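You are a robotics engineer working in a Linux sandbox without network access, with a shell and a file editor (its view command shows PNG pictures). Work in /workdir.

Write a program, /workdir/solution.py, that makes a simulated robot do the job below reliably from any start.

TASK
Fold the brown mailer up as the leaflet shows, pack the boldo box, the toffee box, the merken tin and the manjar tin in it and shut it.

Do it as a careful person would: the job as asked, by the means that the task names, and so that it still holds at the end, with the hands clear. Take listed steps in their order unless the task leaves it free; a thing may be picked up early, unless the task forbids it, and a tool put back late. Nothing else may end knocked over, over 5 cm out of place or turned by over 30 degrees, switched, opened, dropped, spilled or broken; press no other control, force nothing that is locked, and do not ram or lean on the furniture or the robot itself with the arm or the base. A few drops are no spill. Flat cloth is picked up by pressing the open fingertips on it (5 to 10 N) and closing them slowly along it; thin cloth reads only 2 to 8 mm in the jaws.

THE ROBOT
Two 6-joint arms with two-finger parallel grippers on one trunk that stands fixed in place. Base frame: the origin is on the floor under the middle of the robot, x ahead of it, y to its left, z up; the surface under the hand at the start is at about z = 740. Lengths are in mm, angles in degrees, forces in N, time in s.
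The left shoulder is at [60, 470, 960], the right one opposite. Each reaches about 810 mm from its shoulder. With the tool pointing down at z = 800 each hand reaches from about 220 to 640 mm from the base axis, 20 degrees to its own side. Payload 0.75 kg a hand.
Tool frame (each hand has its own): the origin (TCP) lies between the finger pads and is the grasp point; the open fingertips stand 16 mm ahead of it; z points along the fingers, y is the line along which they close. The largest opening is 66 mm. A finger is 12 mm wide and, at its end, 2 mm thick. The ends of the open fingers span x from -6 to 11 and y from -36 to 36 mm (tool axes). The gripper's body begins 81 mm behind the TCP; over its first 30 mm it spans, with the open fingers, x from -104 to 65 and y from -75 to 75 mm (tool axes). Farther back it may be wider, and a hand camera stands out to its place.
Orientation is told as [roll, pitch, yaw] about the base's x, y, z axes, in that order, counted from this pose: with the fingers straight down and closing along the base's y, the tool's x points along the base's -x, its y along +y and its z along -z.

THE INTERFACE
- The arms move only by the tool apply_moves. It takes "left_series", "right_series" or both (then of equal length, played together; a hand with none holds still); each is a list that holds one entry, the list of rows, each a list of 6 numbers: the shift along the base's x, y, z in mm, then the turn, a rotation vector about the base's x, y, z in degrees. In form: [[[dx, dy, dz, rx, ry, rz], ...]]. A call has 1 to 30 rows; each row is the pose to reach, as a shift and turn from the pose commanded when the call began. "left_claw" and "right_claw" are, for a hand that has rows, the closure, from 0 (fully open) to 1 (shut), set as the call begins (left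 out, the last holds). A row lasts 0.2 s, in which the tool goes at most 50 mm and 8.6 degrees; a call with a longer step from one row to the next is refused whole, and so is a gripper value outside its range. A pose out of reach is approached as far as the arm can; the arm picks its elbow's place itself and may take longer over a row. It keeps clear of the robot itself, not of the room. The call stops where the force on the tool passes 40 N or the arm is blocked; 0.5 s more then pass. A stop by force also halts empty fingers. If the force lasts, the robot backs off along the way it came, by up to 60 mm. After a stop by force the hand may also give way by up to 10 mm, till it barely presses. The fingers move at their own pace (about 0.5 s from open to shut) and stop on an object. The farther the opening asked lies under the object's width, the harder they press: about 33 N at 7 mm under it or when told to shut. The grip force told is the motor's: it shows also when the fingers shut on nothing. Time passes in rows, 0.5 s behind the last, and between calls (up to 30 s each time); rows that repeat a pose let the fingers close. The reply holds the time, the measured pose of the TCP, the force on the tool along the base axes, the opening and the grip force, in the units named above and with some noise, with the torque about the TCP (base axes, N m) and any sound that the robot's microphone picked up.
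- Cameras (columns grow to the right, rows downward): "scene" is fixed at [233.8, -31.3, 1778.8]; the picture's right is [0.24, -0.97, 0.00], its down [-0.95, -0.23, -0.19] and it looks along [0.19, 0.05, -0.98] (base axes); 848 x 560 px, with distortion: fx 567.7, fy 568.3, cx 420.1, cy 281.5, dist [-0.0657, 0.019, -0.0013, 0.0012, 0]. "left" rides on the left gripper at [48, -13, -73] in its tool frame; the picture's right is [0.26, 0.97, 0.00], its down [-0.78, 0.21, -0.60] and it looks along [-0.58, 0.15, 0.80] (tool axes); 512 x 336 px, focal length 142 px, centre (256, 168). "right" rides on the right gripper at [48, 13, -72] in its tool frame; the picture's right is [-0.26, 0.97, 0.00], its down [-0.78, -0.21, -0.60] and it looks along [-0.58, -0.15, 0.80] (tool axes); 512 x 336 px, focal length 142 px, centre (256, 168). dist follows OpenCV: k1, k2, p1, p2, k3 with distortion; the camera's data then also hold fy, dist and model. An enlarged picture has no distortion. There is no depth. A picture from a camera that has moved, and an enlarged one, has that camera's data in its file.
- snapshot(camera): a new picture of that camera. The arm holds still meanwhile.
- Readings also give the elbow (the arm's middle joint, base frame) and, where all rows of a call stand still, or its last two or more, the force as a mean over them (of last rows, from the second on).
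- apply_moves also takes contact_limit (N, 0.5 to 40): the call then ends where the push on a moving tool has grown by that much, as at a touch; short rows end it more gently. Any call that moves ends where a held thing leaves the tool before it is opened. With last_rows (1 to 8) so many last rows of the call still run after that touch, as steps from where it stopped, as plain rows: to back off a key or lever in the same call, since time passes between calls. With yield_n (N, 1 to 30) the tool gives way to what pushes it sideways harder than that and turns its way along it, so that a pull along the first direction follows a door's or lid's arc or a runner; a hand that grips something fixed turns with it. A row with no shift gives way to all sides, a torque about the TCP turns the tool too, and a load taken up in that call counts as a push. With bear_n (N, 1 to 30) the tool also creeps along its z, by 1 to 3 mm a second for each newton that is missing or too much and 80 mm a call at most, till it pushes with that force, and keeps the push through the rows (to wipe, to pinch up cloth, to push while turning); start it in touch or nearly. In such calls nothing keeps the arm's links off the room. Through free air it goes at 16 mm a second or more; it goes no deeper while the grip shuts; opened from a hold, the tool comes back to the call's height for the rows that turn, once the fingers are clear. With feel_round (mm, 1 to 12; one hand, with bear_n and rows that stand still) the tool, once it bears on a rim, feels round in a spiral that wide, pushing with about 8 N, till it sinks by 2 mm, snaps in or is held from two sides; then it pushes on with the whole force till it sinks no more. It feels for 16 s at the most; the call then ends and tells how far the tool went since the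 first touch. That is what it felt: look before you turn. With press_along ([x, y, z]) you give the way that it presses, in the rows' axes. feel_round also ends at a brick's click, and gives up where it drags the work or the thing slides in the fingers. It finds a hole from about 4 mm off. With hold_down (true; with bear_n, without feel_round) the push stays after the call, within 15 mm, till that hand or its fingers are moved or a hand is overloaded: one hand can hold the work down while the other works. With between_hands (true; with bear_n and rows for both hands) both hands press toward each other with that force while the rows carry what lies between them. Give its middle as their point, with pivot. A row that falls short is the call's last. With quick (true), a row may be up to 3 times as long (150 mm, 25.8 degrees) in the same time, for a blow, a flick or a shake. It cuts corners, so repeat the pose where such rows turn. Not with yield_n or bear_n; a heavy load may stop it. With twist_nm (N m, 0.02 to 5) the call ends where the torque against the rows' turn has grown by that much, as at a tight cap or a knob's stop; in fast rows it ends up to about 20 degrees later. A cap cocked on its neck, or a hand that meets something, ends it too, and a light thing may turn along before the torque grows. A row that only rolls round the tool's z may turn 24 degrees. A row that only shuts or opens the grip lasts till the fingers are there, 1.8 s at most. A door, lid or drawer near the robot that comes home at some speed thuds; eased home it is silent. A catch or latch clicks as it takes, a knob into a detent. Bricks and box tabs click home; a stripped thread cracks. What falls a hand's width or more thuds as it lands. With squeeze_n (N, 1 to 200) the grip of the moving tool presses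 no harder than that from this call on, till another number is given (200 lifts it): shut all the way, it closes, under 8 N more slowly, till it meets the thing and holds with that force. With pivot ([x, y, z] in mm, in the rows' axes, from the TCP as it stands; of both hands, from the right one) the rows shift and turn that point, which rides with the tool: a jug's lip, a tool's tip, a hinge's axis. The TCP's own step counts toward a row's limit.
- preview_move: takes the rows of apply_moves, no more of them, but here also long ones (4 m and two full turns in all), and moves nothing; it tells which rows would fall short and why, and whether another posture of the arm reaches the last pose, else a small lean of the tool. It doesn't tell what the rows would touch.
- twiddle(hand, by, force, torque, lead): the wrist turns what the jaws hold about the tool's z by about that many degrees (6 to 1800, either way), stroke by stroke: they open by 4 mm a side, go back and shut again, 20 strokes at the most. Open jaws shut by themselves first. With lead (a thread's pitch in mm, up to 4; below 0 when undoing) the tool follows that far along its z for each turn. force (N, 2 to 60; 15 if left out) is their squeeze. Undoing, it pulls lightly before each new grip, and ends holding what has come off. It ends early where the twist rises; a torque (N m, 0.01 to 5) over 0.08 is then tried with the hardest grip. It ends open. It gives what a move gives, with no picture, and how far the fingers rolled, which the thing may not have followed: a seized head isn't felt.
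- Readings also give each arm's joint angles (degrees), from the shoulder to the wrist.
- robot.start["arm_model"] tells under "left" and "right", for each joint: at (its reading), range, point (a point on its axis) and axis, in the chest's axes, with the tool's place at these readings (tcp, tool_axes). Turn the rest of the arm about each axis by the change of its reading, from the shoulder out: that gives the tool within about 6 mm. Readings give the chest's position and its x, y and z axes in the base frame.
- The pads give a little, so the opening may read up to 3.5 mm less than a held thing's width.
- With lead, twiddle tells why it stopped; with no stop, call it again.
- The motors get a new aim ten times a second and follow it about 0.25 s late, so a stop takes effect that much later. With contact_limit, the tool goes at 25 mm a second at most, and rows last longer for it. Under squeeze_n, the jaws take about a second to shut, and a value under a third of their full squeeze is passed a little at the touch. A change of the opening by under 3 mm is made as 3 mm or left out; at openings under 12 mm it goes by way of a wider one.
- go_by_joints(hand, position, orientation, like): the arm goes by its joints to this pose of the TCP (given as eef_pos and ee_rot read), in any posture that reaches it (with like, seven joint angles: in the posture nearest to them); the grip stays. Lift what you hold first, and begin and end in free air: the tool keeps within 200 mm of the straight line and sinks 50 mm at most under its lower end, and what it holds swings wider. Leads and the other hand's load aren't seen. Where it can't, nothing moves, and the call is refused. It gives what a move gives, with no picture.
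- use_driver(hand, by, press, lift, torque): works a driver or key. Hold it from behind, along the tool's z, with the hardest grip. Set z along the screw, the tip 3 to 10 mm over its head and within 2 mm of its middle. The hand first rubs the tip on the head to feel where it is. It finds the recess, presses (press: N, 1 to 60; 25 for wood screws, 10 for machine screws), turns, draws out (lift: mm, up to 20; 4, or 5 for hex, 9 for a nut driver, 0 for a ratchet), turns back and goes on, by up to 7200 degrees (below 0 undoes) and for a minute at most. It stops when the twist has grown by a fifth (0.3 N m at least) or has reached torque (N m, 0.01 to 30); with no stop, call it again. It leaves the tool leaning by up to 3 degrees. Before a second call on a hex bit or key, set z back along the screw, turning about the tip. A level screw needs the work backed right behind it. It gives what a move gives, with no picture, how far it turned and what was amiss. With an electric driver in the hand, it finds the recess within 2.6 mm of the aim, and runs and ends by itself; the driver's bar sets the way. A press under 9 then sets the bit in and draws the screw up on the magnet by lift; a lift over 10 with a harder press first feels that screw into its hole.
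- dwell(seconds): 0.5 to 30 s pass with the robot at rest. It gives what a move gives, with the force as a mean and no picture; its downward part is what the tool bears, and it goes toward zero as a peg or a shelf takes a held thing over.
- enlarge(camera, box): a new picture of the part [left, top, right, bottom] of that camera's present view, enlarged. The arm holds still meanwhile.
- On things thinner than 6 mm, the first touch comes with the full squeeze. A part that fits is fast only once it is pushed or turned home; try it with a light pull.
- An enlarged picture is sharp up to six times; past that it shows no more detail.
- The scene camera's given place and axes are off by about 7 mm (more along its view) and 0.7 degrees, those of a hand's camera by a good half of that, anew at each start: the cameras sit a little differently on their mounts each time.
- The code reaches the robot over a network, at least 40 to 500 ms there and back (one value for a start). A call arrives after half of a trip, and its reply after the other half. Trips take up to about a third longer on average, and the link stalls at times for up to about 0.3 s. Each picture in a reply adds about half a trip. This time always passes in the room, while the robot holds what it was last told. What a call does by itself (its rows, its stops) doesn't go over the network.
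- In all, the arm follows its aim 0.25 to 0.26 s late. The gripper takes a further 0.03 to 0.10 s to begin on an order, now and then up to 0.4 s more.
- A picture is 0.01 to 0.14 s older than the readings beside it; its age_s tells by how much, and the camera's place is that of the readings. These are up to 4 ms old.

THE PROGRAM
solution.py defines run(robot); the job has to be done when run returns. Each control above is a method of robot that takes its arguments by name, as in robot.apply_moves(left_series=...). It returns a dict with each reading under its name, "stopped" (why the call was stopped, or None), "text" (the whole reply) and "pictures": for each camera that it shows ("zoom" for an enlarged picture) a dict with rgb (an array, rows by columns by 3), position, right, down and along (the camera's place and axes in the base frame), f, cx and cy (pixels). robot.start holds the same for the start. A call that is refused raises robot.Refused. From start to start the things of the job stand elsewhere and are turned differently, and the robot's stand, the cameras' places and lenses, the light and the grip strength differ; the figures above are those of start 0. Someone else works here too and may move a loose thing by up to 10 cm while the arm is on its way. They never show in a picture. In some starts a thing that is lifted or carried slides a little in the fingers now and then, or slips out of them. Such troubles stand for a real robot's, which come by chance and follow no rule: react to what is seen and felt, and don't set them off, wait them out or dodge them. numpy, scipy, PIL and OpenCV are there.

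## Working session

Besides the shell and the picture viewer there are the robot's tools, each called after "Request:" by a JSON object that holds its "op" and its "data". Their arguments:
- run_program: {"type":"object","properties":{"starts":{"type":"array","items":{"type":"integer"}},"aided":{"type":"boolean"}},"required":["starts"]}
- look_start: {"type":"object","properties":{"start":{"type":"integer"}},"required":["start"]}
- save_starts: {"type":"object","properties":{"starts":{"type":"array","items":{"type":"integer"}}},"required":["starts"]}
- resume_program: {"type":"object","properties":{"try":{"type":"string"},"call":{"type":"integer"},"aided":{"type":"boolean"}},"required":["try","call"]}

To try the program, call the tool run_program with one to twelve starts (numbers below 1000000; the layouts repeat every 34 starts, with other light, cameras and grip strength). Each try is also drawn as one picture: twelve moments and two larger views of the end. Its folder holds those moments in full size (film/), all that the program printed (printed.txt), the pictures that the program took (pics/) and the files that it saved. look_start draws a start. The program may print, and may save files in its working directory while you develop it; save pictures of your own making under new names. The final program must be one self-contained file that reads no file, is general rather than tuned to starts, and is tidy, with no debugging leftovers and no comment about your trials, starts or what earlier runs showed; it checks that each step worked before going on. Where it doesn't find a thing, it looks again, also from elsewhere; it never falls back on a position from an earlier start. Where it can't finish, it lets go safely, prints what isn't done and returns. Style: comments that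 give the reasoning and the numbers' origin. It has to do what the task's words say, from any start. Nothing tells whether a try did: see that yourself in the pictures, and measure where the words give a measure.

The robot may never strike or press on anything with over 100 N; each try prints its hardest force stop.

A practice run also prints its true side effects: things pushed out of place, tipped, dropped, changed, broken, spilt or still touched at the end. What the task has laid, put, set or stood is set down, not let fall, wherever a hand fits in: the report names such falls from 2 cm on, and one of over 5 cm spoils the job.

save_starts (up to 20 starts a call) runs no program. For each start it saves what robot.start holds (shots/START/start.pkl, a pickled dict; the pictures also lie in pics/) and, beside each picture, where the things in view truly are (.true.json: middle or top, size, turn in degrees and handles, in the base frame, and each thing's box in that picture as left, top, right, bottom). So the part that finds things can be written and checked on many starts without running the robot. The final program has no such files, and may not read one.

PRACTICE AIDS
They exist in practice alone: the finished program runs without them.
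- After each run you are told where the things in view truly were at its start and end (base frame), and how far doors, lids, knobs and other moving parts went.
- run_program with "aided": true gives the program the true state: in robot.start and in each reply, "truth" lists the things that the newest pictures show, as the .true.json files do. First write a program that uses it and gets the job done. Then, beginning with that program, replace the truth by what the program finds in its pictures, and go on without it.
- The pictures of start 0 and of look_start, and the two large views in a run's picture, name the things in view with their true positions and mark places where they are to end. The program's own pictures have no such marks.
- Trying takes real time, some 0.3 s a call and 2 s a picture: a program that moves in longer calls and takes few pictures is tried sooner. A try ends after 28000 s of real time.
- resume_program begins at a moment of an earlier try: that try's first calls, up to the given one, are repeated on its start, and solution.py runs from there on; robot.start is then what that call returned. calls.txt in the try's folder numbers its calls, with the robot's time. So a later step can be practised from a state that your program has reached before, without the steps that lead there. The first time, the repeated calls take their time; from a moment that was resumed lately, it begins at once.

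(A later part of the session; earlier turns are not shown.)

```bash
cd /workdir; ls; wc -l src/* dev/*; cat src/p1_base.py
```

```text
dev
pics
runs
shots
solution.py
src
src_old
start0
tmp
   356 src/p1_base.py
   157 src/p2_model.py
   195 src/p3_vision.py
    63 src/p4_eyes.py
   336 src/p5_job.py
   449 dev/_e.py
    24 dev/_t.py
    11 dev/_u.py
    20 dev/an1.py
    12 dev/an2.py
    34 dev/an3.py
    35 dev/an4.py
    50 dev/an5.py
    18 dev/an6.py
     3 dev/b.sh
    20 dev/cal_off.py
    22 dev/dog.py
    48 dev/dry.py
    17 dev/e1.py
    24 dev/e10.py
    10 dev/e11.py
    17 dev/e12.py
    12 dev/e13.py
    13 dev/e14.py
    12 dev/e15.py
    11 dev/e16.py
     8 dev/e17.py
    12 dev/e18.py
    11 dev/e19.py
    22 dev/e2.py
    16 dev/e20.py
    13 dev/e21.py
    12 dev/e22.py
     9 dev/e23.py
     9 dev/e24.py
     9 dev/e25.py
     7 dev/e26.py
     7 dev/e27.py
     9 dev/e28.py
    16 dev/e29.py
    26 dev/e3.py
    17 dev/e30.py
    10 dev/e31.py
    12 dev/e32.py
     6 dev/e33.py
    14 dev/e34.py
     7 dev/e35.py
    19 dev/e4.py
    13 dev/e5.py
    26 dev/e6.py
     9 dev/e7.py
    32 dev/e8.py
    18 dev/e9.py
     7 dev/fix.pkl
  2177 dev/fric.pkl
    14 dev/handpic.py
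    92 dev/harness.py
    17 dev/ikpart.py
    35 dev/kin.py
    86 dev/lab.py
     2 dev/last.sh
     3 dev/lg.sh
    13 dev/mk.py
    13 dev/mont.py
    89 dev/off.py
     1 dev/plan.py
    26 dev/t1.py
     8 dev/t2.py
    20 dev/t3.py
    12 dev/t4.py
    14 dev/t5.py
    20 dev/t6.py
   196 dev/truevsread.pkl
    68 dev/vis0.py
    20 dev/x0.py
    33 dev/x1.py
    91 dev/x2.py
    27 dev/x3.py
   111 dev/x4.py
    59 dev/x5.py
   101 dev/x6.py
  5693 total
import re

import cv2
import numpy as np
from scipy.ndimage import map_coordinates
from scipy.spatial.transform import Rotation

X, Y, Z = np.eye(3)
DOWN = np.diag([-1.0, 1, -1])       # tool axes with the fingers straight down, closing along y
TIP = np.array([2.5, 0, 16.0])      # midway between the fingertips, in tool axes
TABLE = 740.0
OPEN = 66.0
HANDS = ('left', 'right')
SIDE = {'left': 1, 'right': -1}
HAND = {1: 'left', -1: 'right'}


class Failed(Exception):
    """A step could not be done; the text says which."""


def vec(*a):
    return np.array(a, float)


def unit(v):
    return v / np.linalg.norm(v)


def rot(axis, deg=1.0):
    """Rotation matrix of the rotation vector axis * deg (degrees)."""
    x, y, z = np.radians(np.asarray(axis, float) * deg)
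    a = (x * x + y * y + z * z) ** 0.5 + 1e-12
    k = np.array([[0, -z, y], [z, 0, -x], [-y, x, 0]]) / a
    return np.eye(3) + np.sin(a) * k + (1 - np.cos(a)) * k @ k


def rvec(R):
    return np.degrees(Rotation.from_matrix(R).as_rotvec())


def cross(a, b):
    return a[..., [1, 2, 0]] * b[..., [2, 0, 1]] - a[..., [2, 0, 1]] * b[..., [1, 2, 0]]


def refine(misses, x, prior, spread, tolerances):
    """Gauss-Newton steps on misses (in units of their noise), with x held near its prior. Each step
    discounts the misses beyond its tolerance. Returns x and its remaining spread."""
    for tolerance in tolerances:
        r = misses(x)
        J = np.column_stack([(misses(x + 0.01 * step) - r) / 0.01 for step in np.diag(spread)])
        weight = 1 / (1 + (r / tolerance) ** 2)
        inverse = np.linalg.inv(J.T @ (weight[:, None] * J) + np.eye(len(x)))
        x = x - spread * (inverse @ (J.T @ (weight * r) + (x - prior) / spread))
    return x, spread * np.sqrt(np.diag(inverse))


def tool(azimuth, tilt, spin=0.0):
    """Tool axes with the fingers tilted from straight down toward the azimuth, then spun about
    themselves. With no spin the jaws close sideways, at +-90 in the plane of the tilt."""
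    return rot(Z, azimuth) @ rot(Y, -tilt) @ DOWN @ rot(Z, spin)


def given_pose(picture):
    """A camera's place and its axes (right, down, along) as the robot tells them."""
    axes = np.column_stack([picture['right'], picture['down'], picture['along']])
    return np.array(picture['position'], float), Rotation.from_matrix(axes).as_matrix()


# ---------------------------------------------------------------- the arms

class Arm:
    """One arm: where its tool truly is for given readings, and what to command to get there."""

    JOINTS = [0, 1, 3, 4, 5, 6]     # the third of the seven listed joints is a dummy
    # Corrections to the readings, with their expected size: joint zeros (deg), give under
    # gravity (deg per N m), the hand camera's seat (mm, deg) and the arm's foot (mm, deg).
    PRIOR = np.r_[np.zeros(6), 0, 0.25, 0.2, 0, 0, np.zeros(12)]
    SPREAD = np.r_[1, 1, 1, 3, 3, 3, 0.1, 0.2, 0.3, 0.3, 0.3, 3, 3, 3, 0.4, 0.4, 0.4, 10, 10, 10, 0.6, 0.6, 0.6]
    GIVE = vec(0.7, 0.16, 0.14, 0.85, 0.35, 2.0)     # of the joints' servos, degrees per N m

    def __init__(self, hand, start):
        model = start['arm_model'][hand]
        chest = np.array(start['chest position'], float)
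        self.hand = hand
        self.zero = np.array(model['at'])[self.JOINTS]
        self.range = np.array(model['range'])[self.JOINTS]
        self.points = np.array(model['point'])[self.JOINTS] + chest
        self.axes = np.array([unit(a) for a in np.array(model['axis'])[self.JOINTS]])
        self.tcp = np.array(model['tcp']) + chest
        self.tcp_axes = Rotation.from_matrix(np.array(model['tool_axes']).T).as_matrix()
        self.wrist = self.tcp_axes.T @ (self.tcp - self.points[4]) + TIP     # from the wrist to the tip
        self.fix = self.PRIOR.copy()
        self.offset = (-8 * Z, np.eye(3))       # the robot itself allows for about so much sag
        self.parked = self.solve(self.chain, vec(350, 320 * SIDE[hand], 910), DOWN, self.zero)
        self.read(start)
        self.restart()

    def chain(self, q):
        """Tip, tool axes, Jacobian (per degree) and gravity torques at joint angles q."""
        R, t, A, P = np.eye(3), np.zeros(3), np.zeros((6, 3)), np.zeros((6, 3))
        for i in range(6):
            A[i], P[i] = R @ self.axes[i], R @ self.points[i] + t
            r = rot(self.axes[i], q[i] - self.zero[i])
            t, R = t + R @ (self.points[i] - r @ self.points[i]), R @ r
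        tcp, R = R @ self.tcp + t, R @ self.tcp_axes
        tip = tcp + R @ TIP
        # Link masses (kg) and their middles, estimated for an arm of this size.
        mass = vec(0, 0.8, 0.35, 0.4, 0.15, 0.65)
        middle = np.array([P[0], 0.3 * P[1] + 0.7 * P[2], (P[2] + P[3]) / 2, (P[3] + P[4]) / 2,
                           P[4] + 45 * R[:, 2], tcp + R @ vec(-15, 0, -105)])
        lever = np.cumsum((mass[:, None] * middle)[::-1], 0)[::-1] - np.cumsum(mass[::-1])[::-1, None] * P
        gravity = 9.81e-3 * (A * cross(lever, -Z)).sum(1)
        return tip, R, np.vstack([np.radians(cross(A, tip - P)).T, A.T]), gravity

    def true(self, q, fix=None):
        """Like chain, for where the tool truly is when the joints read q."""
        fix = self.fix if fix is None else fix
        gravity = self.chain(q)[3]
        tip, R, J, _ = self.chain(q + fix[:6] + np.r_[0, fix[6:11]] * gravity)
        foot, turn = self.points[1], rot(fix[20:23])
        return foot + turn @ (tip - foot) + fix[17:20], turn @ R, J, gravity

    @staticmethod
    def solve(model, tip, R, q):
        """Joint angles near q at which the model reaches the pose, or None."""
        for _ in range(25):
            p, Q, J, _ = model(q)
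            miss = np.r_[tip - p, rvec(R @ Q.T)]
            if np.abs(miss).max() < 0.02:
                return q
            step = np.linalg.solve(J.T @ J + 1e-5 * np.eye(6), J.T @ miss)
            q = q + step * min(1, 25 / np.abs(step).max())
        return None

    def reach(self, tip, R, q):
        """Joint readings for a true pose, or None if it lies within 4 degrees of a joint's stop."""
        q = self.solve(self.true, tip, R, q)
        inside = q is not None and (q > self.range[:, 0] + 4).all() and (q < self.range[:, 1] - 4).all()
        return q if inside else None

    def posture(self, tip, R, flipped):
        """Joint readings for a true pose, with the wrist bent its usual way or the other; or None."""
        wrist = tip - R @ self.wrist
        q = self.solve(self.chain, wrist + DOWN @ self.wrist, DOWN, self.zero)
        for roll, spin in ((0, 0), (70, 0), (-70, 0), (0, 120), (140, -120), (-140, 120)):
            found = None if q is None else self.solve(self.true, tip, R, np.r_[q[:3], roll, 50, spin])
            if found is not None:
                if (found[4] < 0) != flipped:
                    found = found * (1, 1, 1, 1, -1, 1) + (0, 0, 0, 180, 0, 180)
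                return self.reach(tip, R, (found + 180) % 360 - 180)
        return None

    def read(self, reply):
        R = Rotation.from_euler('xyz', reply[self.hand + '_ee_rot'], degrees=True).as_matrix() @ DOWN
        self.reading = (np.array(reply[self.hand + '_eef_pos']) + R @ TIP, R)
        joints = np.array(reply[self.hand + '_joint angles'])[self.JOINTS]
        q = self.solve(self.chain, *self.reading, joints)
        self.q = joints if q is None else q
        self.tip, self.R = self.true(self.q)[:2]
        self.force = np.array(reply[self.hand + '_contact_force'])
        self.width = reply[self.hand + '_gripper_width']

    def restart(self):
        """Take the present pose as the commanded one, as the robot does after a stop."""
        self.command = self.reading
        self.aim, self.push = (self.tip, self.R), np.zeros(3)
        self.aim_q, self.strain, self.drag = self.q.copy(), np.zeros(6), np.zeros(6)

    def strain_for(self, q, push):
        """How far the soft joints must be commanded beyond q for the tip to push with that force."""
        return self.GIVE * (np.degrees(self.chain(q)[2][:3].T) @ push / 1000)

    def command_for(self, q, strain, drag):
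        """The pose to command so that the joints come to rest at q. Each joint stops short by its
        friction on the side it comes from (drag, -1 to 1) and sags under gravity. The numbers
        (degrees, and degrees per N m) were fitted to readings of free moves."""
        gravity = self.chain(q)[3]
        friction = vec(0.09, 0.28 + 0.07 * abs(gravity[1]), 0.45, 0.22, 0.2, 0.18)
        tip, R = self.chain(q + strain + friction * drag - vec(0, 0.15, 0.07, 0.4, 0.25, 0) * gravity)[:2]
        return tip + self.offset[0], self.offset[1] @ R

    def learn(self):
        """In free air, what is left between aim and pose is an offset of the command."""
        tip, R = self.chain(self.aim_q)[:2]
        self.offset = (self.offset[0] + tip - self.reading[0], R @ self.reading[1].T @ self.offset[1])
        self.aim_q = self.q.copy()

    def seat(self, picture):
        """The hand camera's nominal place and axes, from the tip and in tool axes."""
        tip, R = self.reading
        place, axes = given_pose(picture)
        return R.T @ (place - tip), R.T @ axes

    def camera(self, q, seat, fix=None):
        """The hand camera's true place and axes."""
        fix = self.fix if fix is None else fix
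        tip, R = self.true(q, fix)[:2]
        return tip + R @ (seat[0] + fix[11:14]), R @ rot(fix[14:17]) @ seat[1]

    def calibrate(self, sights):
        """Fit the corrections to (joints, seat, measured camera pose); returns the misses in mm."""
        def misses(fix):
            poses = [(self.camera(q, seat, fix), seen) for q, seat, seen in sights]
            return np.array([np.r_[p - seen[0], 3 * rvec(R @ seen[1].T)] for (p, R), seen in poses])

        # A picture places the camera to about 0.4 mm; one degree counts as 3 mm.
        self.fix = refine(lambda f: misses(f).ravel() / 0.4, self.fix, self.PRIOR, self.SPREAD, (30, 4, 2.5, 2.5))[0]
        self.tip, self.R = self.true(self.q)[:2]
        self.aim = self.true(self.aim_q)[:2]
        return np.linalg.norm(misses(self.fix), axis=1)


class Rig:
    """Moves the fingertips along paths given in true coordinates."""

    def __init__(self, robot):
        self.robot = robot
        self.arm = {h: Arm(h, robot.start) for h in HANDS}
        self.clicks = 0

    def take(self, reply):
        if 'left_eef_pos' in reply:
            for arm in self.arm.values():
                arm.read(reply)
        self.clicks += sum(line.count('click') for line in reply['text'].split('\n') if line.startswith('heard'))
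        return reply

    def plan(self, ways, speed):
        """Rows for each hand. A way point is (tip, axes) or (tip, axes, force to push with);
        None keeps the tip or the axes as they are."""
        last = {h: (a.aim, a.push, a.aim_q, a.strain, a.drag) for h, a in self.arm.items() if h in ways}
        rows = {h: [] for h in ways}
        for i in range(max(len(w) for w in ways.values())):
            legs = {}
            for h, way in ways.items():
                (p0, R0), f0 = last[h][:2]
                p1, R1, f1 = (*way[min(i, len(way) - 1)], np.zeros(3))[:3]
                legs[h] = (np.zeros(3) if p1 is None else p1 - p0, np.zeros(3) if R1 is None else rvec(R1 @ R0.T), f1 - f0)
            # A row lasts 0.2 s; 6.5 degrees leave room under the limit of 8.6 for friction's share.
            count = max(max(np.linalg.norm(leg, axis=1) / (0.2 * speed, 6.5, 5)) for leg in legs.values())
            count = max(1, int(np.ceil(count - 1e-6)))
            for h, (shift, turn, rise) in legs.items():
                for _ in range(count):
                    (p, R), push, q0, strain0, drag = last[h]
                    pose, push = (p + shift / count, rot(turn, 1 / count) @ R), push + rise / count
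                    q = self.arm[h].reach(*pose, q0)
                    if q is None:
                        raise Failed(f'the {h} hand cannot reach {np.round(pose[0])}')
                    strain = self.arm[h].strain_for(q, push)
                    last[h] = (pose, push, q, strain, np.clip(drag + (q + strain - q0 - strain0) / 0.04, -1, 1))
                    rows[h].append(last[h])
        return rows

    def move(self, ways, speed=100, jaws=None, hold=0, free=False, carrying=False, **options):
        """Play way points of one or both hands, and then hold rows more. jaws is the opening in mm for
        the first hand, or a dict; free says that the move ends touching nothing, so that its miss can
        be learned from."""
        rows = self.plan(ways, speed)
        steps = {h: [(row, self.arm[h].command_for(*row[2:])) for row in r + r[-1:] * hold] for h, r in rows.items()}
        jaws = {} if jaws is None else jaws if isinstance(jaws, dict) else {next(iter(ways)): jaws}
        options |= {h + '_claw': float(np.clip(1 - width / OPEN, 0, 1)) for h, width in jaws.items()}
        for _ in range(40):
            steps = self.within_limits(steps)
            for h, step in steps.items():
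                tip, R = self.arm[h].command
                options[h + '_series'] = [[np.r_[p - Q @ TIP - tip + R @ TIP, rvec(Q @ R.T)].tolist() for _, (p, Q) in step[:30]]]
            reply = self.take(self.robot.apply_moves(**options))
            stop = reply['stopped']
            if stop and (carrying or 'left the tool' not in stop):
                for arm in self.arm.values():
                    arm.restart()
                raise Failed(f'the move was stopped: {stop}')
            # Card that gives way between the fingers is told as a lost load; the move then goes on.
            row = re.search(r'in row (\d+)', reply['text']) if stop else None
            done = max(1, int(row[1]) - 1) if row else 30
            for h, step in steps.items():
                arm = self.arm[h]
                (arm.aim, arm.push, arm.aim_q, arm.strain, arm.drag), arm.command = step[:done][-1]
                if f'{h} hand out of reach' in reply['text']:
                    arm.command, free = arm.reading, False
            steps = {h: step[done:] for h, step in steps.items()}
            rest = len(next(iter(steps.values())))
            if stop:        # a stop takes the push off both hands
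                for h, arm in self.arm.items():
                    same = ((arm.aim, arm.push, arm.aim_q, arm.strain, arm.drag), arm.command)
                    steps[h], arm.command = steps.get(h) or [same] * max(rest, 1), arm.reading
            elif not rest:
                break
        for h in ways if free else ():
            self.arm[h].learn()

    def within_limits(self, steps):
        """Split the rows that the corrections have made longer than 50 mm or 8.6 degrees."""
        out = {h: [] for h in steps}
        last = {h: self.arm[h].command for h in steps}
        for both in zip(*steps.values()):
            legs = {h: (p - last[h][0], rvec(R @ last[h][1].T)) for h, (_, (p, R)) in zip(steps, both)}
            parts = 1 + int(max(max(np.linalg.norm(d) / 46, np.linalg.norm(w) / 8.4) for d, w in legs.values()))
            for h, (row, command) in zip(steps, both):
                out[h] += [(row, (last[h][0] + legs[h][0] * k / parts, rot(legs[h][1], k / parts) @ last[h][1]))
                           for k in range(1, parts + 1)]
                last[h] = command
        return out

    def swing(self, hand, q, halvings=3):
        """Go by the joints to the angles q, through free air; a way that is refused as too wide is halved."""
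        arm = self.arm[hand]
        if np.abs(q - arm.aim_q).max() < 3:
            return
        tip, R = arm.command_for(q, 0, 0)
        angles = Rotation.from_matrix(R @ DOWN).as_euler('xyz', degrees=True)
        try:
            reply = self.take(self.robot.go_by_joints(hand=hand, position=(tip - R @ TIP).tolist(),
                                                      orientation=angles.tolist(), like=np.insert(q, 2, 0).tolist()))
        except self.robot.Refused:
            if not halvings:
                raise Failed(f'the {hand} arm finds no way to {np.round(tip)}')
            half = (arm.aim_q + q) / 2
            half[4] = np.copysign(max(abs(half[4]), 12), half[4])       # a straight wrist has no clear posture
            self.swing(hand, half, halvings - 1)
            return self.swing(hand, q, halvings - 1)
        arm.restart()
        if reply['stopped']:
            raise Failed(f'the {hand} arm was stopped on its way')
        arm.command, arm.aim, arm.aim_q = (tip, R), arm.true(q)[:2], q

    def park(self, hand):
        """Take the hand up and aside, out of the other's way and of the scene camera's view."""
        arm = self.arm[hand]
        self.swing(hand, np.r_[arm.parked[:3], arm.aim_q[3:]])

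    def travel(self, hand, tip, R, flipped=False):
        """Bring the hand to a pose in free air. The wrist is turned round at the parking place."""
        arm = self.arm[hand]
        q = arm.posture(tip, R, flipped)
        if q is None:
            raise Failed(f'the {hand} hand cannot reach {np.round(tip)}')
        if np.abs(q - arm.aim_q)[3:].max() > 45:
            self.park(hand)
            self.swing(hand, np.r_[arm.parked[:3], q[3:]])
        self.swing(hand, q)

    def settle(self, hand, within=0.8):
        """Repeat the last aim in free air till the tip is that close to it."""
        for _ in range(3):
            if np.linalg.norm(self.arm[hand].tip - self.arm[hand].aim[0]) > within:
                self.move({hand: [(None, None)]}, free=True)

    def approach(self, hand, way, jaws, flipped=False):
        """Come to the end of a way through free air, by the joints to its beginning."""
        self.travel(hand, *way[0][:2], flipped)
        self.move({hand: way}, 150, jaws, free=True, squeeze_n=200)

    def wait(self, seconds):
        self.take(self.robot.dwell(seconds=seconds))
```

```bash
cd /workdir; cat src/p2_model.py src/p4_eyes.py
```

```text
# ---------------------------------------------------------------- the mailer

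# Flat blank, measured in enlarged pictures: u runs from the floor's middle toward the lid, v to the
# left, w up from the card's middle plane. A panel: its parent, a point and the direction of its
# crease (a positive turn folds it up), and its outline; the left half is given, the right mirrored.
CARD = 2.8
FRONT, LID, TUCK, TUCK_END = 56.5, 115.4, 225.0, 276.5          # creases along u
WING, EAR, OUTER, TOP, INNER, INNER_END = 91.8, 99.8, 103.4, 162.3, 169.0, 224.5    # along v
FRONT_END = 114.0
ACROSS = {
    'floor': (None, None, None, [(FRONT, OUTER), (-FRONT, OUTER)]),
    'front': ('floor', (-FRONT, 0), Y, [(-FRONT, EAR), (-FRONT_END, EAR), (-FRONT_END, 11), (-106, 7), (-104, 0)]),
    'back': ('floor', (FRONT, 0), -Y, [(LID, EAR), (FRONT, EAR)]),
    'lid': ('back', (LID, 0), -Y, [(TUCK, WING), (LID, WING)]),
    'tuck': ('lid', (TUCK, 0), -Y, [(TUCK_END, 66), (274.9, 74), (270.3, 80.8), (263.5, 85.4), (255.5, 87), (TUCK, 87)]),
}
SIDEWAYS = {
    'front ear': ('front', (0, EAR), X, [(-59.5, EAR), (-59.5, 146.5), (-64, 151), (-97, 151), (-111, 127), (-112.5, EAR)]),
    'back ear': ('back', (0, EAR), X, [(112.5, EAR), (111, 127), (97, 151), (64, 151), (59.5, 146.5), (59.5, EAR)]),
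    'outer': ('floor', (0, OUTER), X, [(57.5, OUTER), (57.5, TOP), (-57.5, TOP), (-57.5, OUTER)]),
    'top': ('outer', (0, TOP), X, [(53.5, TOP), (53.5, INNER), (-53.5, INNER), (-53.5, TOP)]),
    'inner': ('top', (0, INNER), X, [(53.2, INNER), (50, INNER_END), (-50, INNER_END), (-53.2, INNER)]),
    'wing': ('lid', (0, WING), X, [(218, WING), (200, 141), (164, 141), (141, 127), (129.5, 116.5), (122, 107), (116.5, WING)]),
}


def all_panels():
    panels = {}
    for name, (parent, point, axis, half) in ACROSS.items():
        panels[name] = (parent, point, axis, np.array(half + [(u, -v) for u, v in half[::-1] if v]))
    for hand, s in SIDE.items():
        for name, (parent, point, axis, outline) in SIDEWAYS.items():
            parent = parent if parent in ACROSS else f'{hand} {parent}'
            panels[f'{hand} {name}'] = (parent, (0, s * point[1]), s * axis, np.array(outline[::s]) * (1, s))
    return panels


def rim(step=5):
    """Points along the panels' outlines: their panels' numbers, and for each its (u, v) with those
    1 mm inward and 1 mm along."""
    numbers, points = [], []
    for number, (_, _, _, outline) in enumerate(PANELS.values()):
        for a, b in zip(outline, np.roll(outline, -1, 0)):
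            count, (du, dv) = int(np.linalg.norm(b - a) / step), unit(b - a)
            numbers += [number] * count
            points += [a + (b - a) * (k + 0.5) / count + [(0, 0), (-dv, du), (du, dv)] for k in range(count)]
    return np.array(numbers), np.array(points)


def panel_map():
    """The panels' numbers on a 1 mm grid of (u + 300, v + 300); -1 is no card."""
    grid = np.full((600, 600), -1, np.int16)
    for number, (_, _, _, outline) in enumerate(PANELS.values()):
        cv2.fillPoly(grid, [np.int32(16 * (outline[:, ::-1] + 300))], number, shift=4)
    return grid


PANELS = all_panels()
RIM_PANEL, RIM = rim()
PANEL_MAP = panel_map()


class Mailer:
    """Where the mailer lies and how far each crease is folded."""

    def __init__(self, origin, yaw, folds=None):
        self.origin, self.yaw = np.array(origin, float), yaw       # the table under the floor's middle
        self.folds = {name: 0.0 for name in PANELS if name != 'floor'} | (folds or {})
        self.frames = {}

    def but(self, folds):
        return Mailer(self.origin, self.yaw, self.folds | folds)

    def at(self, u, v, z=0.0):
        """A point given in the mailer's own axes, z above the table."""
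        return self.origin + rot(Z, self.yaw) @ vec(u, v, z)

    def along(self, u, v, z=0.0):
        return rot(Z, self.yaw) @ vec(u, v, z)

    def own(self, point):
        return rot(Z, -self.yaw) @ (point - self.origin)

    def frame(self, name):
        """Turn and shift that take a panel's flat (u, v, w) to the base frame."""
        if name not in self.frames:
            parent, point, axis, _ = PANELS[name]
            if parent is None:
                self.frames[name] = rot(Z, self.yaw), self.origin + CARD / 2 * Z
            else:
                R, t = self.frame(parent)
                turn, point = rot(axis, self.folds[name]), vec(*point, 0)
                self.frames[name] = R @ turn, t + R @ (point - turn @ point)
        return self.frames[name]

    def on(self, name, u, v, w=0.0):
        R, t = self.frame(name)
        return R @ vec(u, v, w) + t

    def outline(self, eye):
        """For each rim point, on the face that is turned to the eye: itself, and the points 1 mm
        inward and 1 mm along the rim."""
        R, t = (np.array(a)[RIM_PANEL] for a in zip(*map(self.frame, PANELS)))
        face = np.sign(((eye - t) * R[:, :, 2]).sum(1))
        return RIM @ R[:, :, :2].transpose(0, 2, 1) + (t + CARD / 2 * face[:, None] * R[:, :, 2])[:, None]

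    def first_hit(self, eye, points):
        """How far in front of each point the card is first met from the eye (below 0: behind it),
        and the normal of the panel that is met."""
        length = np.linalg.norm(points - eye, axis=1)
        ahead, normals = np.full(len(points), -1e3), np.zeros_like(points)
        for number, name in enumerate(PANELS):
            R, t = self.frame(name)
            start, rays = (eye - t) @ R, (points - eye) @ R
            share = (np.copysign(CARD / 2, start[2]) - start[2]) / (rays[:, 2] + 1e-9)
            cell = np.clip(start[:2] + share[:, None] * rays[:, :2] + 300.5, 0, 599).astype(int)
            hit = (PANEL_MAP[cell[:, 0], cell[:, 1]] == number) & (share > 0) & ((1 - share) * length > ahead)
            ahead[hit], normals[hit] = ((1 - share) * length)[hit], R[:, 2] * np.sign(start[2])
        return ahead, normals

    def shows(self, eye):
        """Which rim points show as an edge: those that are not hidden or seen edge-on, and beyond
        which no card goes on in about the same plane."""
        points, inward, _ = self.outline(eye).transpose(1, 0, 2)
        ahead, normals = self.first_hit(eye, points + 2 * (inward - points))
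        beyond, others = self.first_hit(eye, points - 4.5 * (inward - points))
        flush = (np.abs(beyond) < 8) & ((normals * others).sum(1) > 0.85)
        slant = (normals * (eye - points)).sum(1) / np.linalg.norm(eye - points, axis=1)
        return (np.abs(ahead) < 1) & (beyond < 12) & ~flush & (slant > 0.12)


# ---------------------------------------------------------------- the goods

# Length, width and height; the tins are round.
GOODS = {'toffee box': (66, 40, 22), 'boldo box': (70, 42, 30), 'manjar tin': (50, 50, 30), 'merken tin': (42, 42, 30)}


class Good:
    """A box or tin: its middle, the way its length points, and which of its three sizes
    now are its length, width and height (it may have tumbled)."""

    def __init__(self, name, centre, yaw, order=(0, 1, 2)):
        self.name, self.centre, self.yaw, self.order = name, np.array(centre, float), yaw, order
        self.length, self.width, self.height = (GOODS[name][k] for k in order)
        self.round = 'tin' in name and order[2] == 2

    def shape(self):
        """Points that span it, from its middle and in its own axes."""
        if 'tin' in self.name:
            points = [(np.cos(a), np.sin(a), z) for a in np.radians(np.arange(0, 360, 15)) for z in (-1, 1)]
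        else:
            points = [(x, y, z) for x in (-1, 1) for y in (-1, 1) for z in (-1, 1)]
        return (np.array(points) * GOODS[self.name] / 2)[:, self.order]

    def points(self):
        return self.centre + self.shape() @ rot(Z, self.yaw).T


class Eyes:
    """The three cameras, and what is learned about them on the flat blank."""

    def __init__(self, rig):
        self.rig = rig
        pictures = rig.robot.start['pictures']
        self.lens = {camera: dict(picture, rgb=np.zeros_like(picture['rgb'])) for camera, picture in pictures.items()}
        self.seat = {hand: rig.arm[hand].seat(pictures[hand]) for hand in HANDS}
        self.scene = given_pose(pictures['scene'])
        self.card = {}

    def pose(self, camera):
        if camera == 'scene':
            return self.scene
        return self.rig.arm[camera].camera(self.rig.arm[camera].q, self.seat[camera])

    def view(self, camera, points=None):
        """A new picture, enlarged on the points if there are any."""
        if points is not None:
            whole = View(self.lens[camera], self.pose(camera))
            pixels, size = whole.pixels(points), vec(*whole.rgb.shape[1::-1])
            box = np.r_[(pixels.min(0) - 12).clip(0, size), (pixels.max(0) + 12).clip(0, size)].astype(int)
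            if min(box[2:] - box[:2]) > 30:
                return View(self.rig.take(self.rig.robot.enlarge(camera=camera, box=box.tolist()))['pictures']['zoom'], self.pose(camera))
        return View(self.rig.take(self.rig.robot.snapshot(camera=camera))['pictures'][camera], self.pose(camera))

    def calibrate(self, hand, blank, poses):
        """Show the blank to the hand's camera from those of the poses that are in reach, and fit the
        arm's corrections. The pictures are read twice, the second time with the first fit's help."""
        arm, seat, shots = self.rig.arm[hand], self.seat[hand], []
        for tip, R, flipped in poses:
            if arm.posture(tip, R, flipped) is not None:
                self.rig.travel(hand, tip, R, flipped)
                shots.append((self.view(hand), arm.q))
        self.rig.park(hand)
        for doubt in (2 if hand in self.card else 8, 2):
            sights = []
            for view, q in shots:
                view.pose = arm.camera(q, seat)
                pose, count = place_camera(view, blank, doubt)
                sights += [(q, seat, pose)] * (count > 90)
            if len(sights) < max(2, len(shots) / 2):
                raise Failed(f'the {hand} camera does not see the blank where it should lie')
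            arm.calibrate(sights)
        self.card[hand] = np.median([view.card for view, _ in shots], 0)

    def place_scene(self, blank):
        """Correct the scene camera's pose on the blank."""
        view = self.view('scene', blank.outline(self.scene[0])[:, 0])
        pose, count = place_camera(view, blank, 2)
        if count > 90:
            self.scene = pose

    def measure(self, guess, loose):
        """The mailer as the three cameras see it now; the creases in loose may be far from the guess."""
        views = [self.view(camera, guess.outline(self.scene[0])[:, 0]) for camera in (*HANDS, 'scene')]
        return read_mailer(views, guess, loose)

    def good(self, camera, name, floor=0.0):
        found, miss = find_good(self.view(camera), name, self.card[camera], floor)
        return found if miss < 3.5 else None
```

```bash
cd /workdir; cat src/p3_vision.py
```

```text
# ---------------------------------------------------------------- pictures

def redness(rgb):
    """Card is about 0.15 on this scale; the table and the robot are near or under 0."""
    return (rgb[..., 0] - rgb[..., 2]) / (rgb.sum(-1) + 20)


def nudged(pose, x):
    """A camera pose shifted by x[:3] and turned by x[3:] about a point 80 mm ahead of it."""
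    place, axes = pose
    pivot, turn = place + 80 * axes[:, 2], rot(x[3:])
    return pivot + turn @ (place - pivot) + x[:3], turn @ axes


class View:
    """A picture, and where its camera was."""

    def __init__(self, picture, pose=None):
        self.rgb = cv2.GaussianBlur(np.float32(picture['rgb']), (0, 0), 0.6)
        self.pose = pose or given_pose(picture)
        self.focal = vec(picture['f'], picture.get('fy', picture['f']))
        self.centre = vec(picture['cx'], picture['cy']) - 0.5
        self.dist = picture.get('dist')

    def pixels(self, points, pose=None):
        place, axes = pose or self.pose
        d = (points - place) @ axes
        p = d[..., :2] / np.maximum(d[..., 2:], 1)
        if self.dist is not None:
            k1, k2, p1, p2, _ = self.dist
            r2 = (p * p).sum(-1, keepdims=True)
            p = p * (1 + k1 * r2 + k2 * r2 * r2 + 2 * p @ vec(p2, p1)[:, None]) + r2 * vec(p2, p1)
        return self.centre + self.focal * p

    def inside(self, pixels, margin=2):
        return ((pixels > margin) & (pixels < vec(*self.rgb.shape[1::-1]) - 1 - margin)).all(-1)

    def sample(self, image, pixels):
        """The image's values at the pixels (rows by columns by 2); 0 outside it."""
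        return cv2.remap(image, np.float32(np.clip(pixels, -9, 9999)), None, cv2.INTER_LINEAR)

    def from_above(self, height, step):
        """The level plane at that height over the table, as a picture of x from 100 to 800 mm
        and y from -620 to 620 mm, with its points."""
        x, y = np.meshgrid(np.arange(100, 800, step), np.arange(-620, 620, step), indexing='ij')
        points = np.stack([x, y, np.full(x.shape, TABLE + height)], -1)
        return self.sample(self.rgb, self.pixels(points)), points

    def learn_card(self, mailer):
        """Take the card's colour from where it is expected, and mask the robot, which is dark and grey."""
        points, inward, _ = mailer.outline(self.pose[0]).transpose(1, 0, 2)
        colours = self.sample(self.rgb, self.pixels(points + 12 * (inward - points))[None])[0]
        colours = colours[colours.sum(1) > 150]
        if len(colours) < 20:
            raise Failed('the mailer is out of view')
        self.card = np.median(colours[redness(colours) >= np.median(redness(colours))], 0)
        dark = (self.rgb.sum(2) < 0.5 * self.card.sum()) & (redness(self.rgb) < 0.45 * redness(self.card))
        dark = cv2.morphologyEx(np.uint8(dark), cv2.MORPH_OPEN, np.ones((7, 7)))      # slits are thinner
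        self.free = np.float32(1 - cv2.dilate(dark, np.ones((7, 7))))

    def across(self, edges, reach, pose=None):
        """Look across edges (as Mailer.outline gives them), reach mm either way. Returns their pixels
        and outward normals, the offsets tried, and how clearly card ends at each (0 to 1; nan if unseen)."""
        pixels, inward, along = self.pixels(edges, pose).transpose(1, 0, 2)
        along = (along - pixels) / (np.linalg.norm(along - pixels, axis=1, keepdims=True) + 1e-9)
        normals = along[:, ::-1] * (1, -1)
        normals *= np.sign((normals * (pixels - inward)).sum(1, keepdims=True))
        reach = max(2.5, reach * self.focal[0] / np.median(np.linalg.norm(edges[:, 0] - self.pose[0], axis=1)))
        spacing = max(0.5, reach / 10)
        offsets = spacing * np.arange(-round(reach / spacing) - 3, round(reach / spacing) + 4)
        line = pixels[:, None] + offsets[:, None] * normals[:, None]
        colours = sum(self.sample(self.rgb, line + k * spacing * along[:, None]) for k in (-2, 0, 2)) / 3
        near, far = colours[:, 1:-5] + colours[:, 2:-4], colours[:, 4:-2] + colours[:, 5:-1]
        change = (near - far) / (near + far).sum(2, keepdims=True).clip(400)
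        contrast = np.hypot(2 * change.sum(2), 8 * (change[..., 0] - change[..., 2]))
        is_card = np.clip(2.5 * redness(colours[:, :-6]) / max(0.05, redness(self.card)) - 0.6, 0, 1)
        seen = self.sample(self.free, line[:, 3:-3]) > 0.9
        return pixels, normals, offsets[3:-3], np.where(seen, is_card * contrast / (contrast + 0.25), np.nan)

    def match(self, thing, reach, pose):
        """The thing's rim points whose edge is found, the pixels where, and the edges' normals."""
        edges = thing.outline(pose[0])
        chosen = np.flatnonzero(thing.shows(pose[0]) & self.inside(self.pixels(edges[:, 0], pose)))
        if not len(chosen):
            return chosen, np.zeros((0, 2)), np.zeros((0, 2))
        pixels, normals, offsets, clear = self.across(edges[chosen], reach, pose)
        clear, rows = np.nan_to_num(clear), np.arange(len(chosen))
        best = np.argmax(clear * (1 - 0.4 * (offsets / offsets[-1]) ** 2), 1).clip(1, len(offsets) - 2)
        before, peak, after = (clear[rows, best + k] for k in (-1, 0, 1))
        offset = offsets[best] + (offsets[1] - offsets[0]) * (after - before) / (2 * (2 * peak - before - after) + 1e-6)
        found = (peak > 0.2) & (peak >= np.maximum(before, after)) & (np.minimum(before, after) > 0)
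        return chosen[found], (pixels + offset[:, None] * normals)[found], normals[found]


def fit(views, model, x, prior, spread, reaches):
    """Fit x so that the edges of model(x), a thing and the views' camera poses, lie on those in the
    views, looking less far from round to round. Returns x, its spread and the count of edges met."""
    for reach in reaches:
        thing, poses = model(x)
        matches = [view.match(thing, reach, pose) for view, pose in zip(views, poses)]

        def misses(x):
            thing, poses = model(x)
            return np.concatenate([((view.pixels(thing.outline(pose[0])[chosen, 0], pose) - pixels) * normals).sum(1)
                                   for view, pose, (chosen, pixels, normals) in zip(views, poses, matches)])

        x, left = refine(misses, x, prior, spread, (max(0.7, 0.3 * reach),) * 2)
    return x, left, int((np.abs(misses(x)) < 1).sum())


def place_camera(view, blank, doubt):
    """The view's camera pose from the flat blank's outline and the
    count of edges met. A coarse search over turns of up to doubt degrees comes first."""
    view.learn_card(blank)
    points, inward, _ = blank.outline(view.pose[0])[blank.shows(view.pose[0])].transpose(1, 0, 2)
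    band = np.array([points + k * (inward - points) for k in (12, 5, -5, -12)])
    card = np.float32(np.clip(redness(view.rgb) / redness(view.card), 0, 1) - 0.5) * view.free
    x = np.zeros(6)
    for size in (doubt, doubt / 3):
        tries = [x + np.r_[0, 0, 0, view.pose[1] @ vec(a, b, c) * size / 4]
                 for a in range(-4, 5) for b in range(-4, 5) for c in (-3, 0, 3)]
        x = max(tries, key=lambda x: vec(1, 1, -1, -1) @ view.sample(card, view.pixels(band, nudged(view.pose, x))).sum(1))
    x, _, count = fit([view], lambda x: (blank, [nudged(view.pose, x)]), x, np.zeros(6),
                         doubt * vec(1.5, 1.5, 1.5, 0.6, 0.6, 0.6), (12, 8, 5, 3, 2))
    return nudged(view.pose, x), count


def find_blank(view):
    """The flat blank in a view of the table, or None: its shape is tried at all places and turns
    on the reddish parts of the table's plane, then its outline is fitted."""
    rgb, points = view.from_above(CARD, 4)
    red = np.float32(redness(rgb) * (rgb.sum(2) > 120))
    shape = np.float32(PANEL_MAP[2::4, 2::4] >= 0)
    shape = shape - cv2.dilate(shape, np.ones((9, 9))) / 2       # card inside, none in a border round it
    image = cv2.copyMakeBorder(np.clip(red, 0.02, 0.14) - 0.08, 75, 75, 75, 75, cv2.BORDER_CONSTANT, value=0)
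    best = (-np.inf,)
    for yaw in range(-180, 180, 3):
        turned = cv2.warpAffine(shape, cv2.getRotationMatrix2D((74.5, 74.5), yaw, 1), shape.shape)
        _, score, _, (column, row) = cv2.minMaxLoc(cv2.matchTemplate(image, turned, cv2.TM_CCORR)[:-1, :-1])
        best = max(best, (score, row, column, yaw))
    start = np.r_[points[best[1], best[2], :2], best[3]]
    view.learn_card(Mailer((*start[:2], TABLE), start[2]))
    x, _, count = fit([view], lambda x: (Mailer((*x[:2], TABLE), x[2]), [view.pose]), start, start, vec(20, 20, 5), (12, 8, 5, 3))
    return Mailer((*x[:2], TABLE), x[2]) if count > 60 else None


def coloured_patches(view, name, card):
    """The pixels of each patch that has the good's colour. The card's colour in the same camera
    takes the cast out; 1.23, 1.02, 0.75 is the card against the grey table."""
    rgb = view.rgb / card * (1.23, 1.02, 0.75)
    r, g, b = (rgb / (rgb.sum(2, keepdims=True) + 0.12)).transpose(2, 0, 1)
    warm, green = r - b, g - (r + b) / 2
    red, yellow = (warm > 0.12) & (green < -0.045), (warm > 0.215) & (green > 0.02)
    own = {'toffee box': warm < -0.11, 'boldo box': (green > 0.055) & (warm < 0.12), 'manjar tin': yellow, 'merken tin': red}[name]
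    mask = red | yellow | (warm > 0.25) if 'tin' in name else own      # the red tin has a golden rim
    mask = cv2.morphologyEx(np.uint8(mask), cv2.MORPH_OPEN, np.ones((2, 2)))
    gap = 2 * int(view.focal[0] / (view.pose[0][2] - TABLE) * 6) + 1      # a white label parts the colour
    count, labels, sizes, _ = cv2.connectedComponentsWithStats(cv2.dilate(mask, np.ones((gap, gap))))
    for label in np.argsort(-sizes[1:, 4])[:12] + 1:
        patch = (labels == label) & (mask > 0)
        if patch.sum() > 40 and own[patch].mean() > 0.3 and (name != 'manjar tin' or red[patch].mean() < 0.15):
            yield cv2.convexHull(cv2.findNonZero(np.uint8(patch)))[:, 0] - 0.5


def outline_misses(view, points, patch):
    """By how many pixels the points' picture reaches farther than the patch, in 24 directions."""
    angles = np.radians(np.arange(0, 360, 15))
    directions = np.array([np.cos(angles), np.sin(angles)])
    return (view.pixels(points) @ directions).max(0) - (patch @ directions).max(0)


def find_good(view, name, card, floor=0.0):
    """The good whose outline best fits a patch of its colour, lying that high over the table, and its
    mean miss in mm (5 at most)."""
    best = (None, 5.0)
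    place, axes = view.pose
    for patch in coloured_patches(view, name, card):
        ray = axes @ np.r_[((patch.min(0) + patch.max(0)) / 2 - view.centre) / view.focal, 1]
        depth = (TABLE + floor + 15 - place[2]) / min(ray[2], -1e-3)
        spot, noise = (place + depth * ray)[:2], view.focal[0] / depth
        if not (150 < spot[0] < 800 and abs(spot[1]) < 600):
            continue
        for order in ((0, 1, 2), (0, 2, 1)):
            def good(x):
                return Good(name, (*x[:2], TABLE + floor + GOODS[name][order[2]] / 2), x[2], order)

            def misses(x):
                return outline_misses(view, good(x).points(), patch) / noise

            x = min((np.r_[spot, yaw] for yaw in range(0, 180, 15)), key=lambda x: np.abs(misses(x)).sum())
            x = refine(misses, x, x, vec(30, 30, 20), (10, 5, 2, 1.5))[0]
            miss = np.abs(misses(x)).clip(0, 8).mean() + 0.5 * (order[2] != 2)       # tumbling is the rarer case
            best = min(best, (good(x), miss), key=lambda found: found[1])
    return best
```

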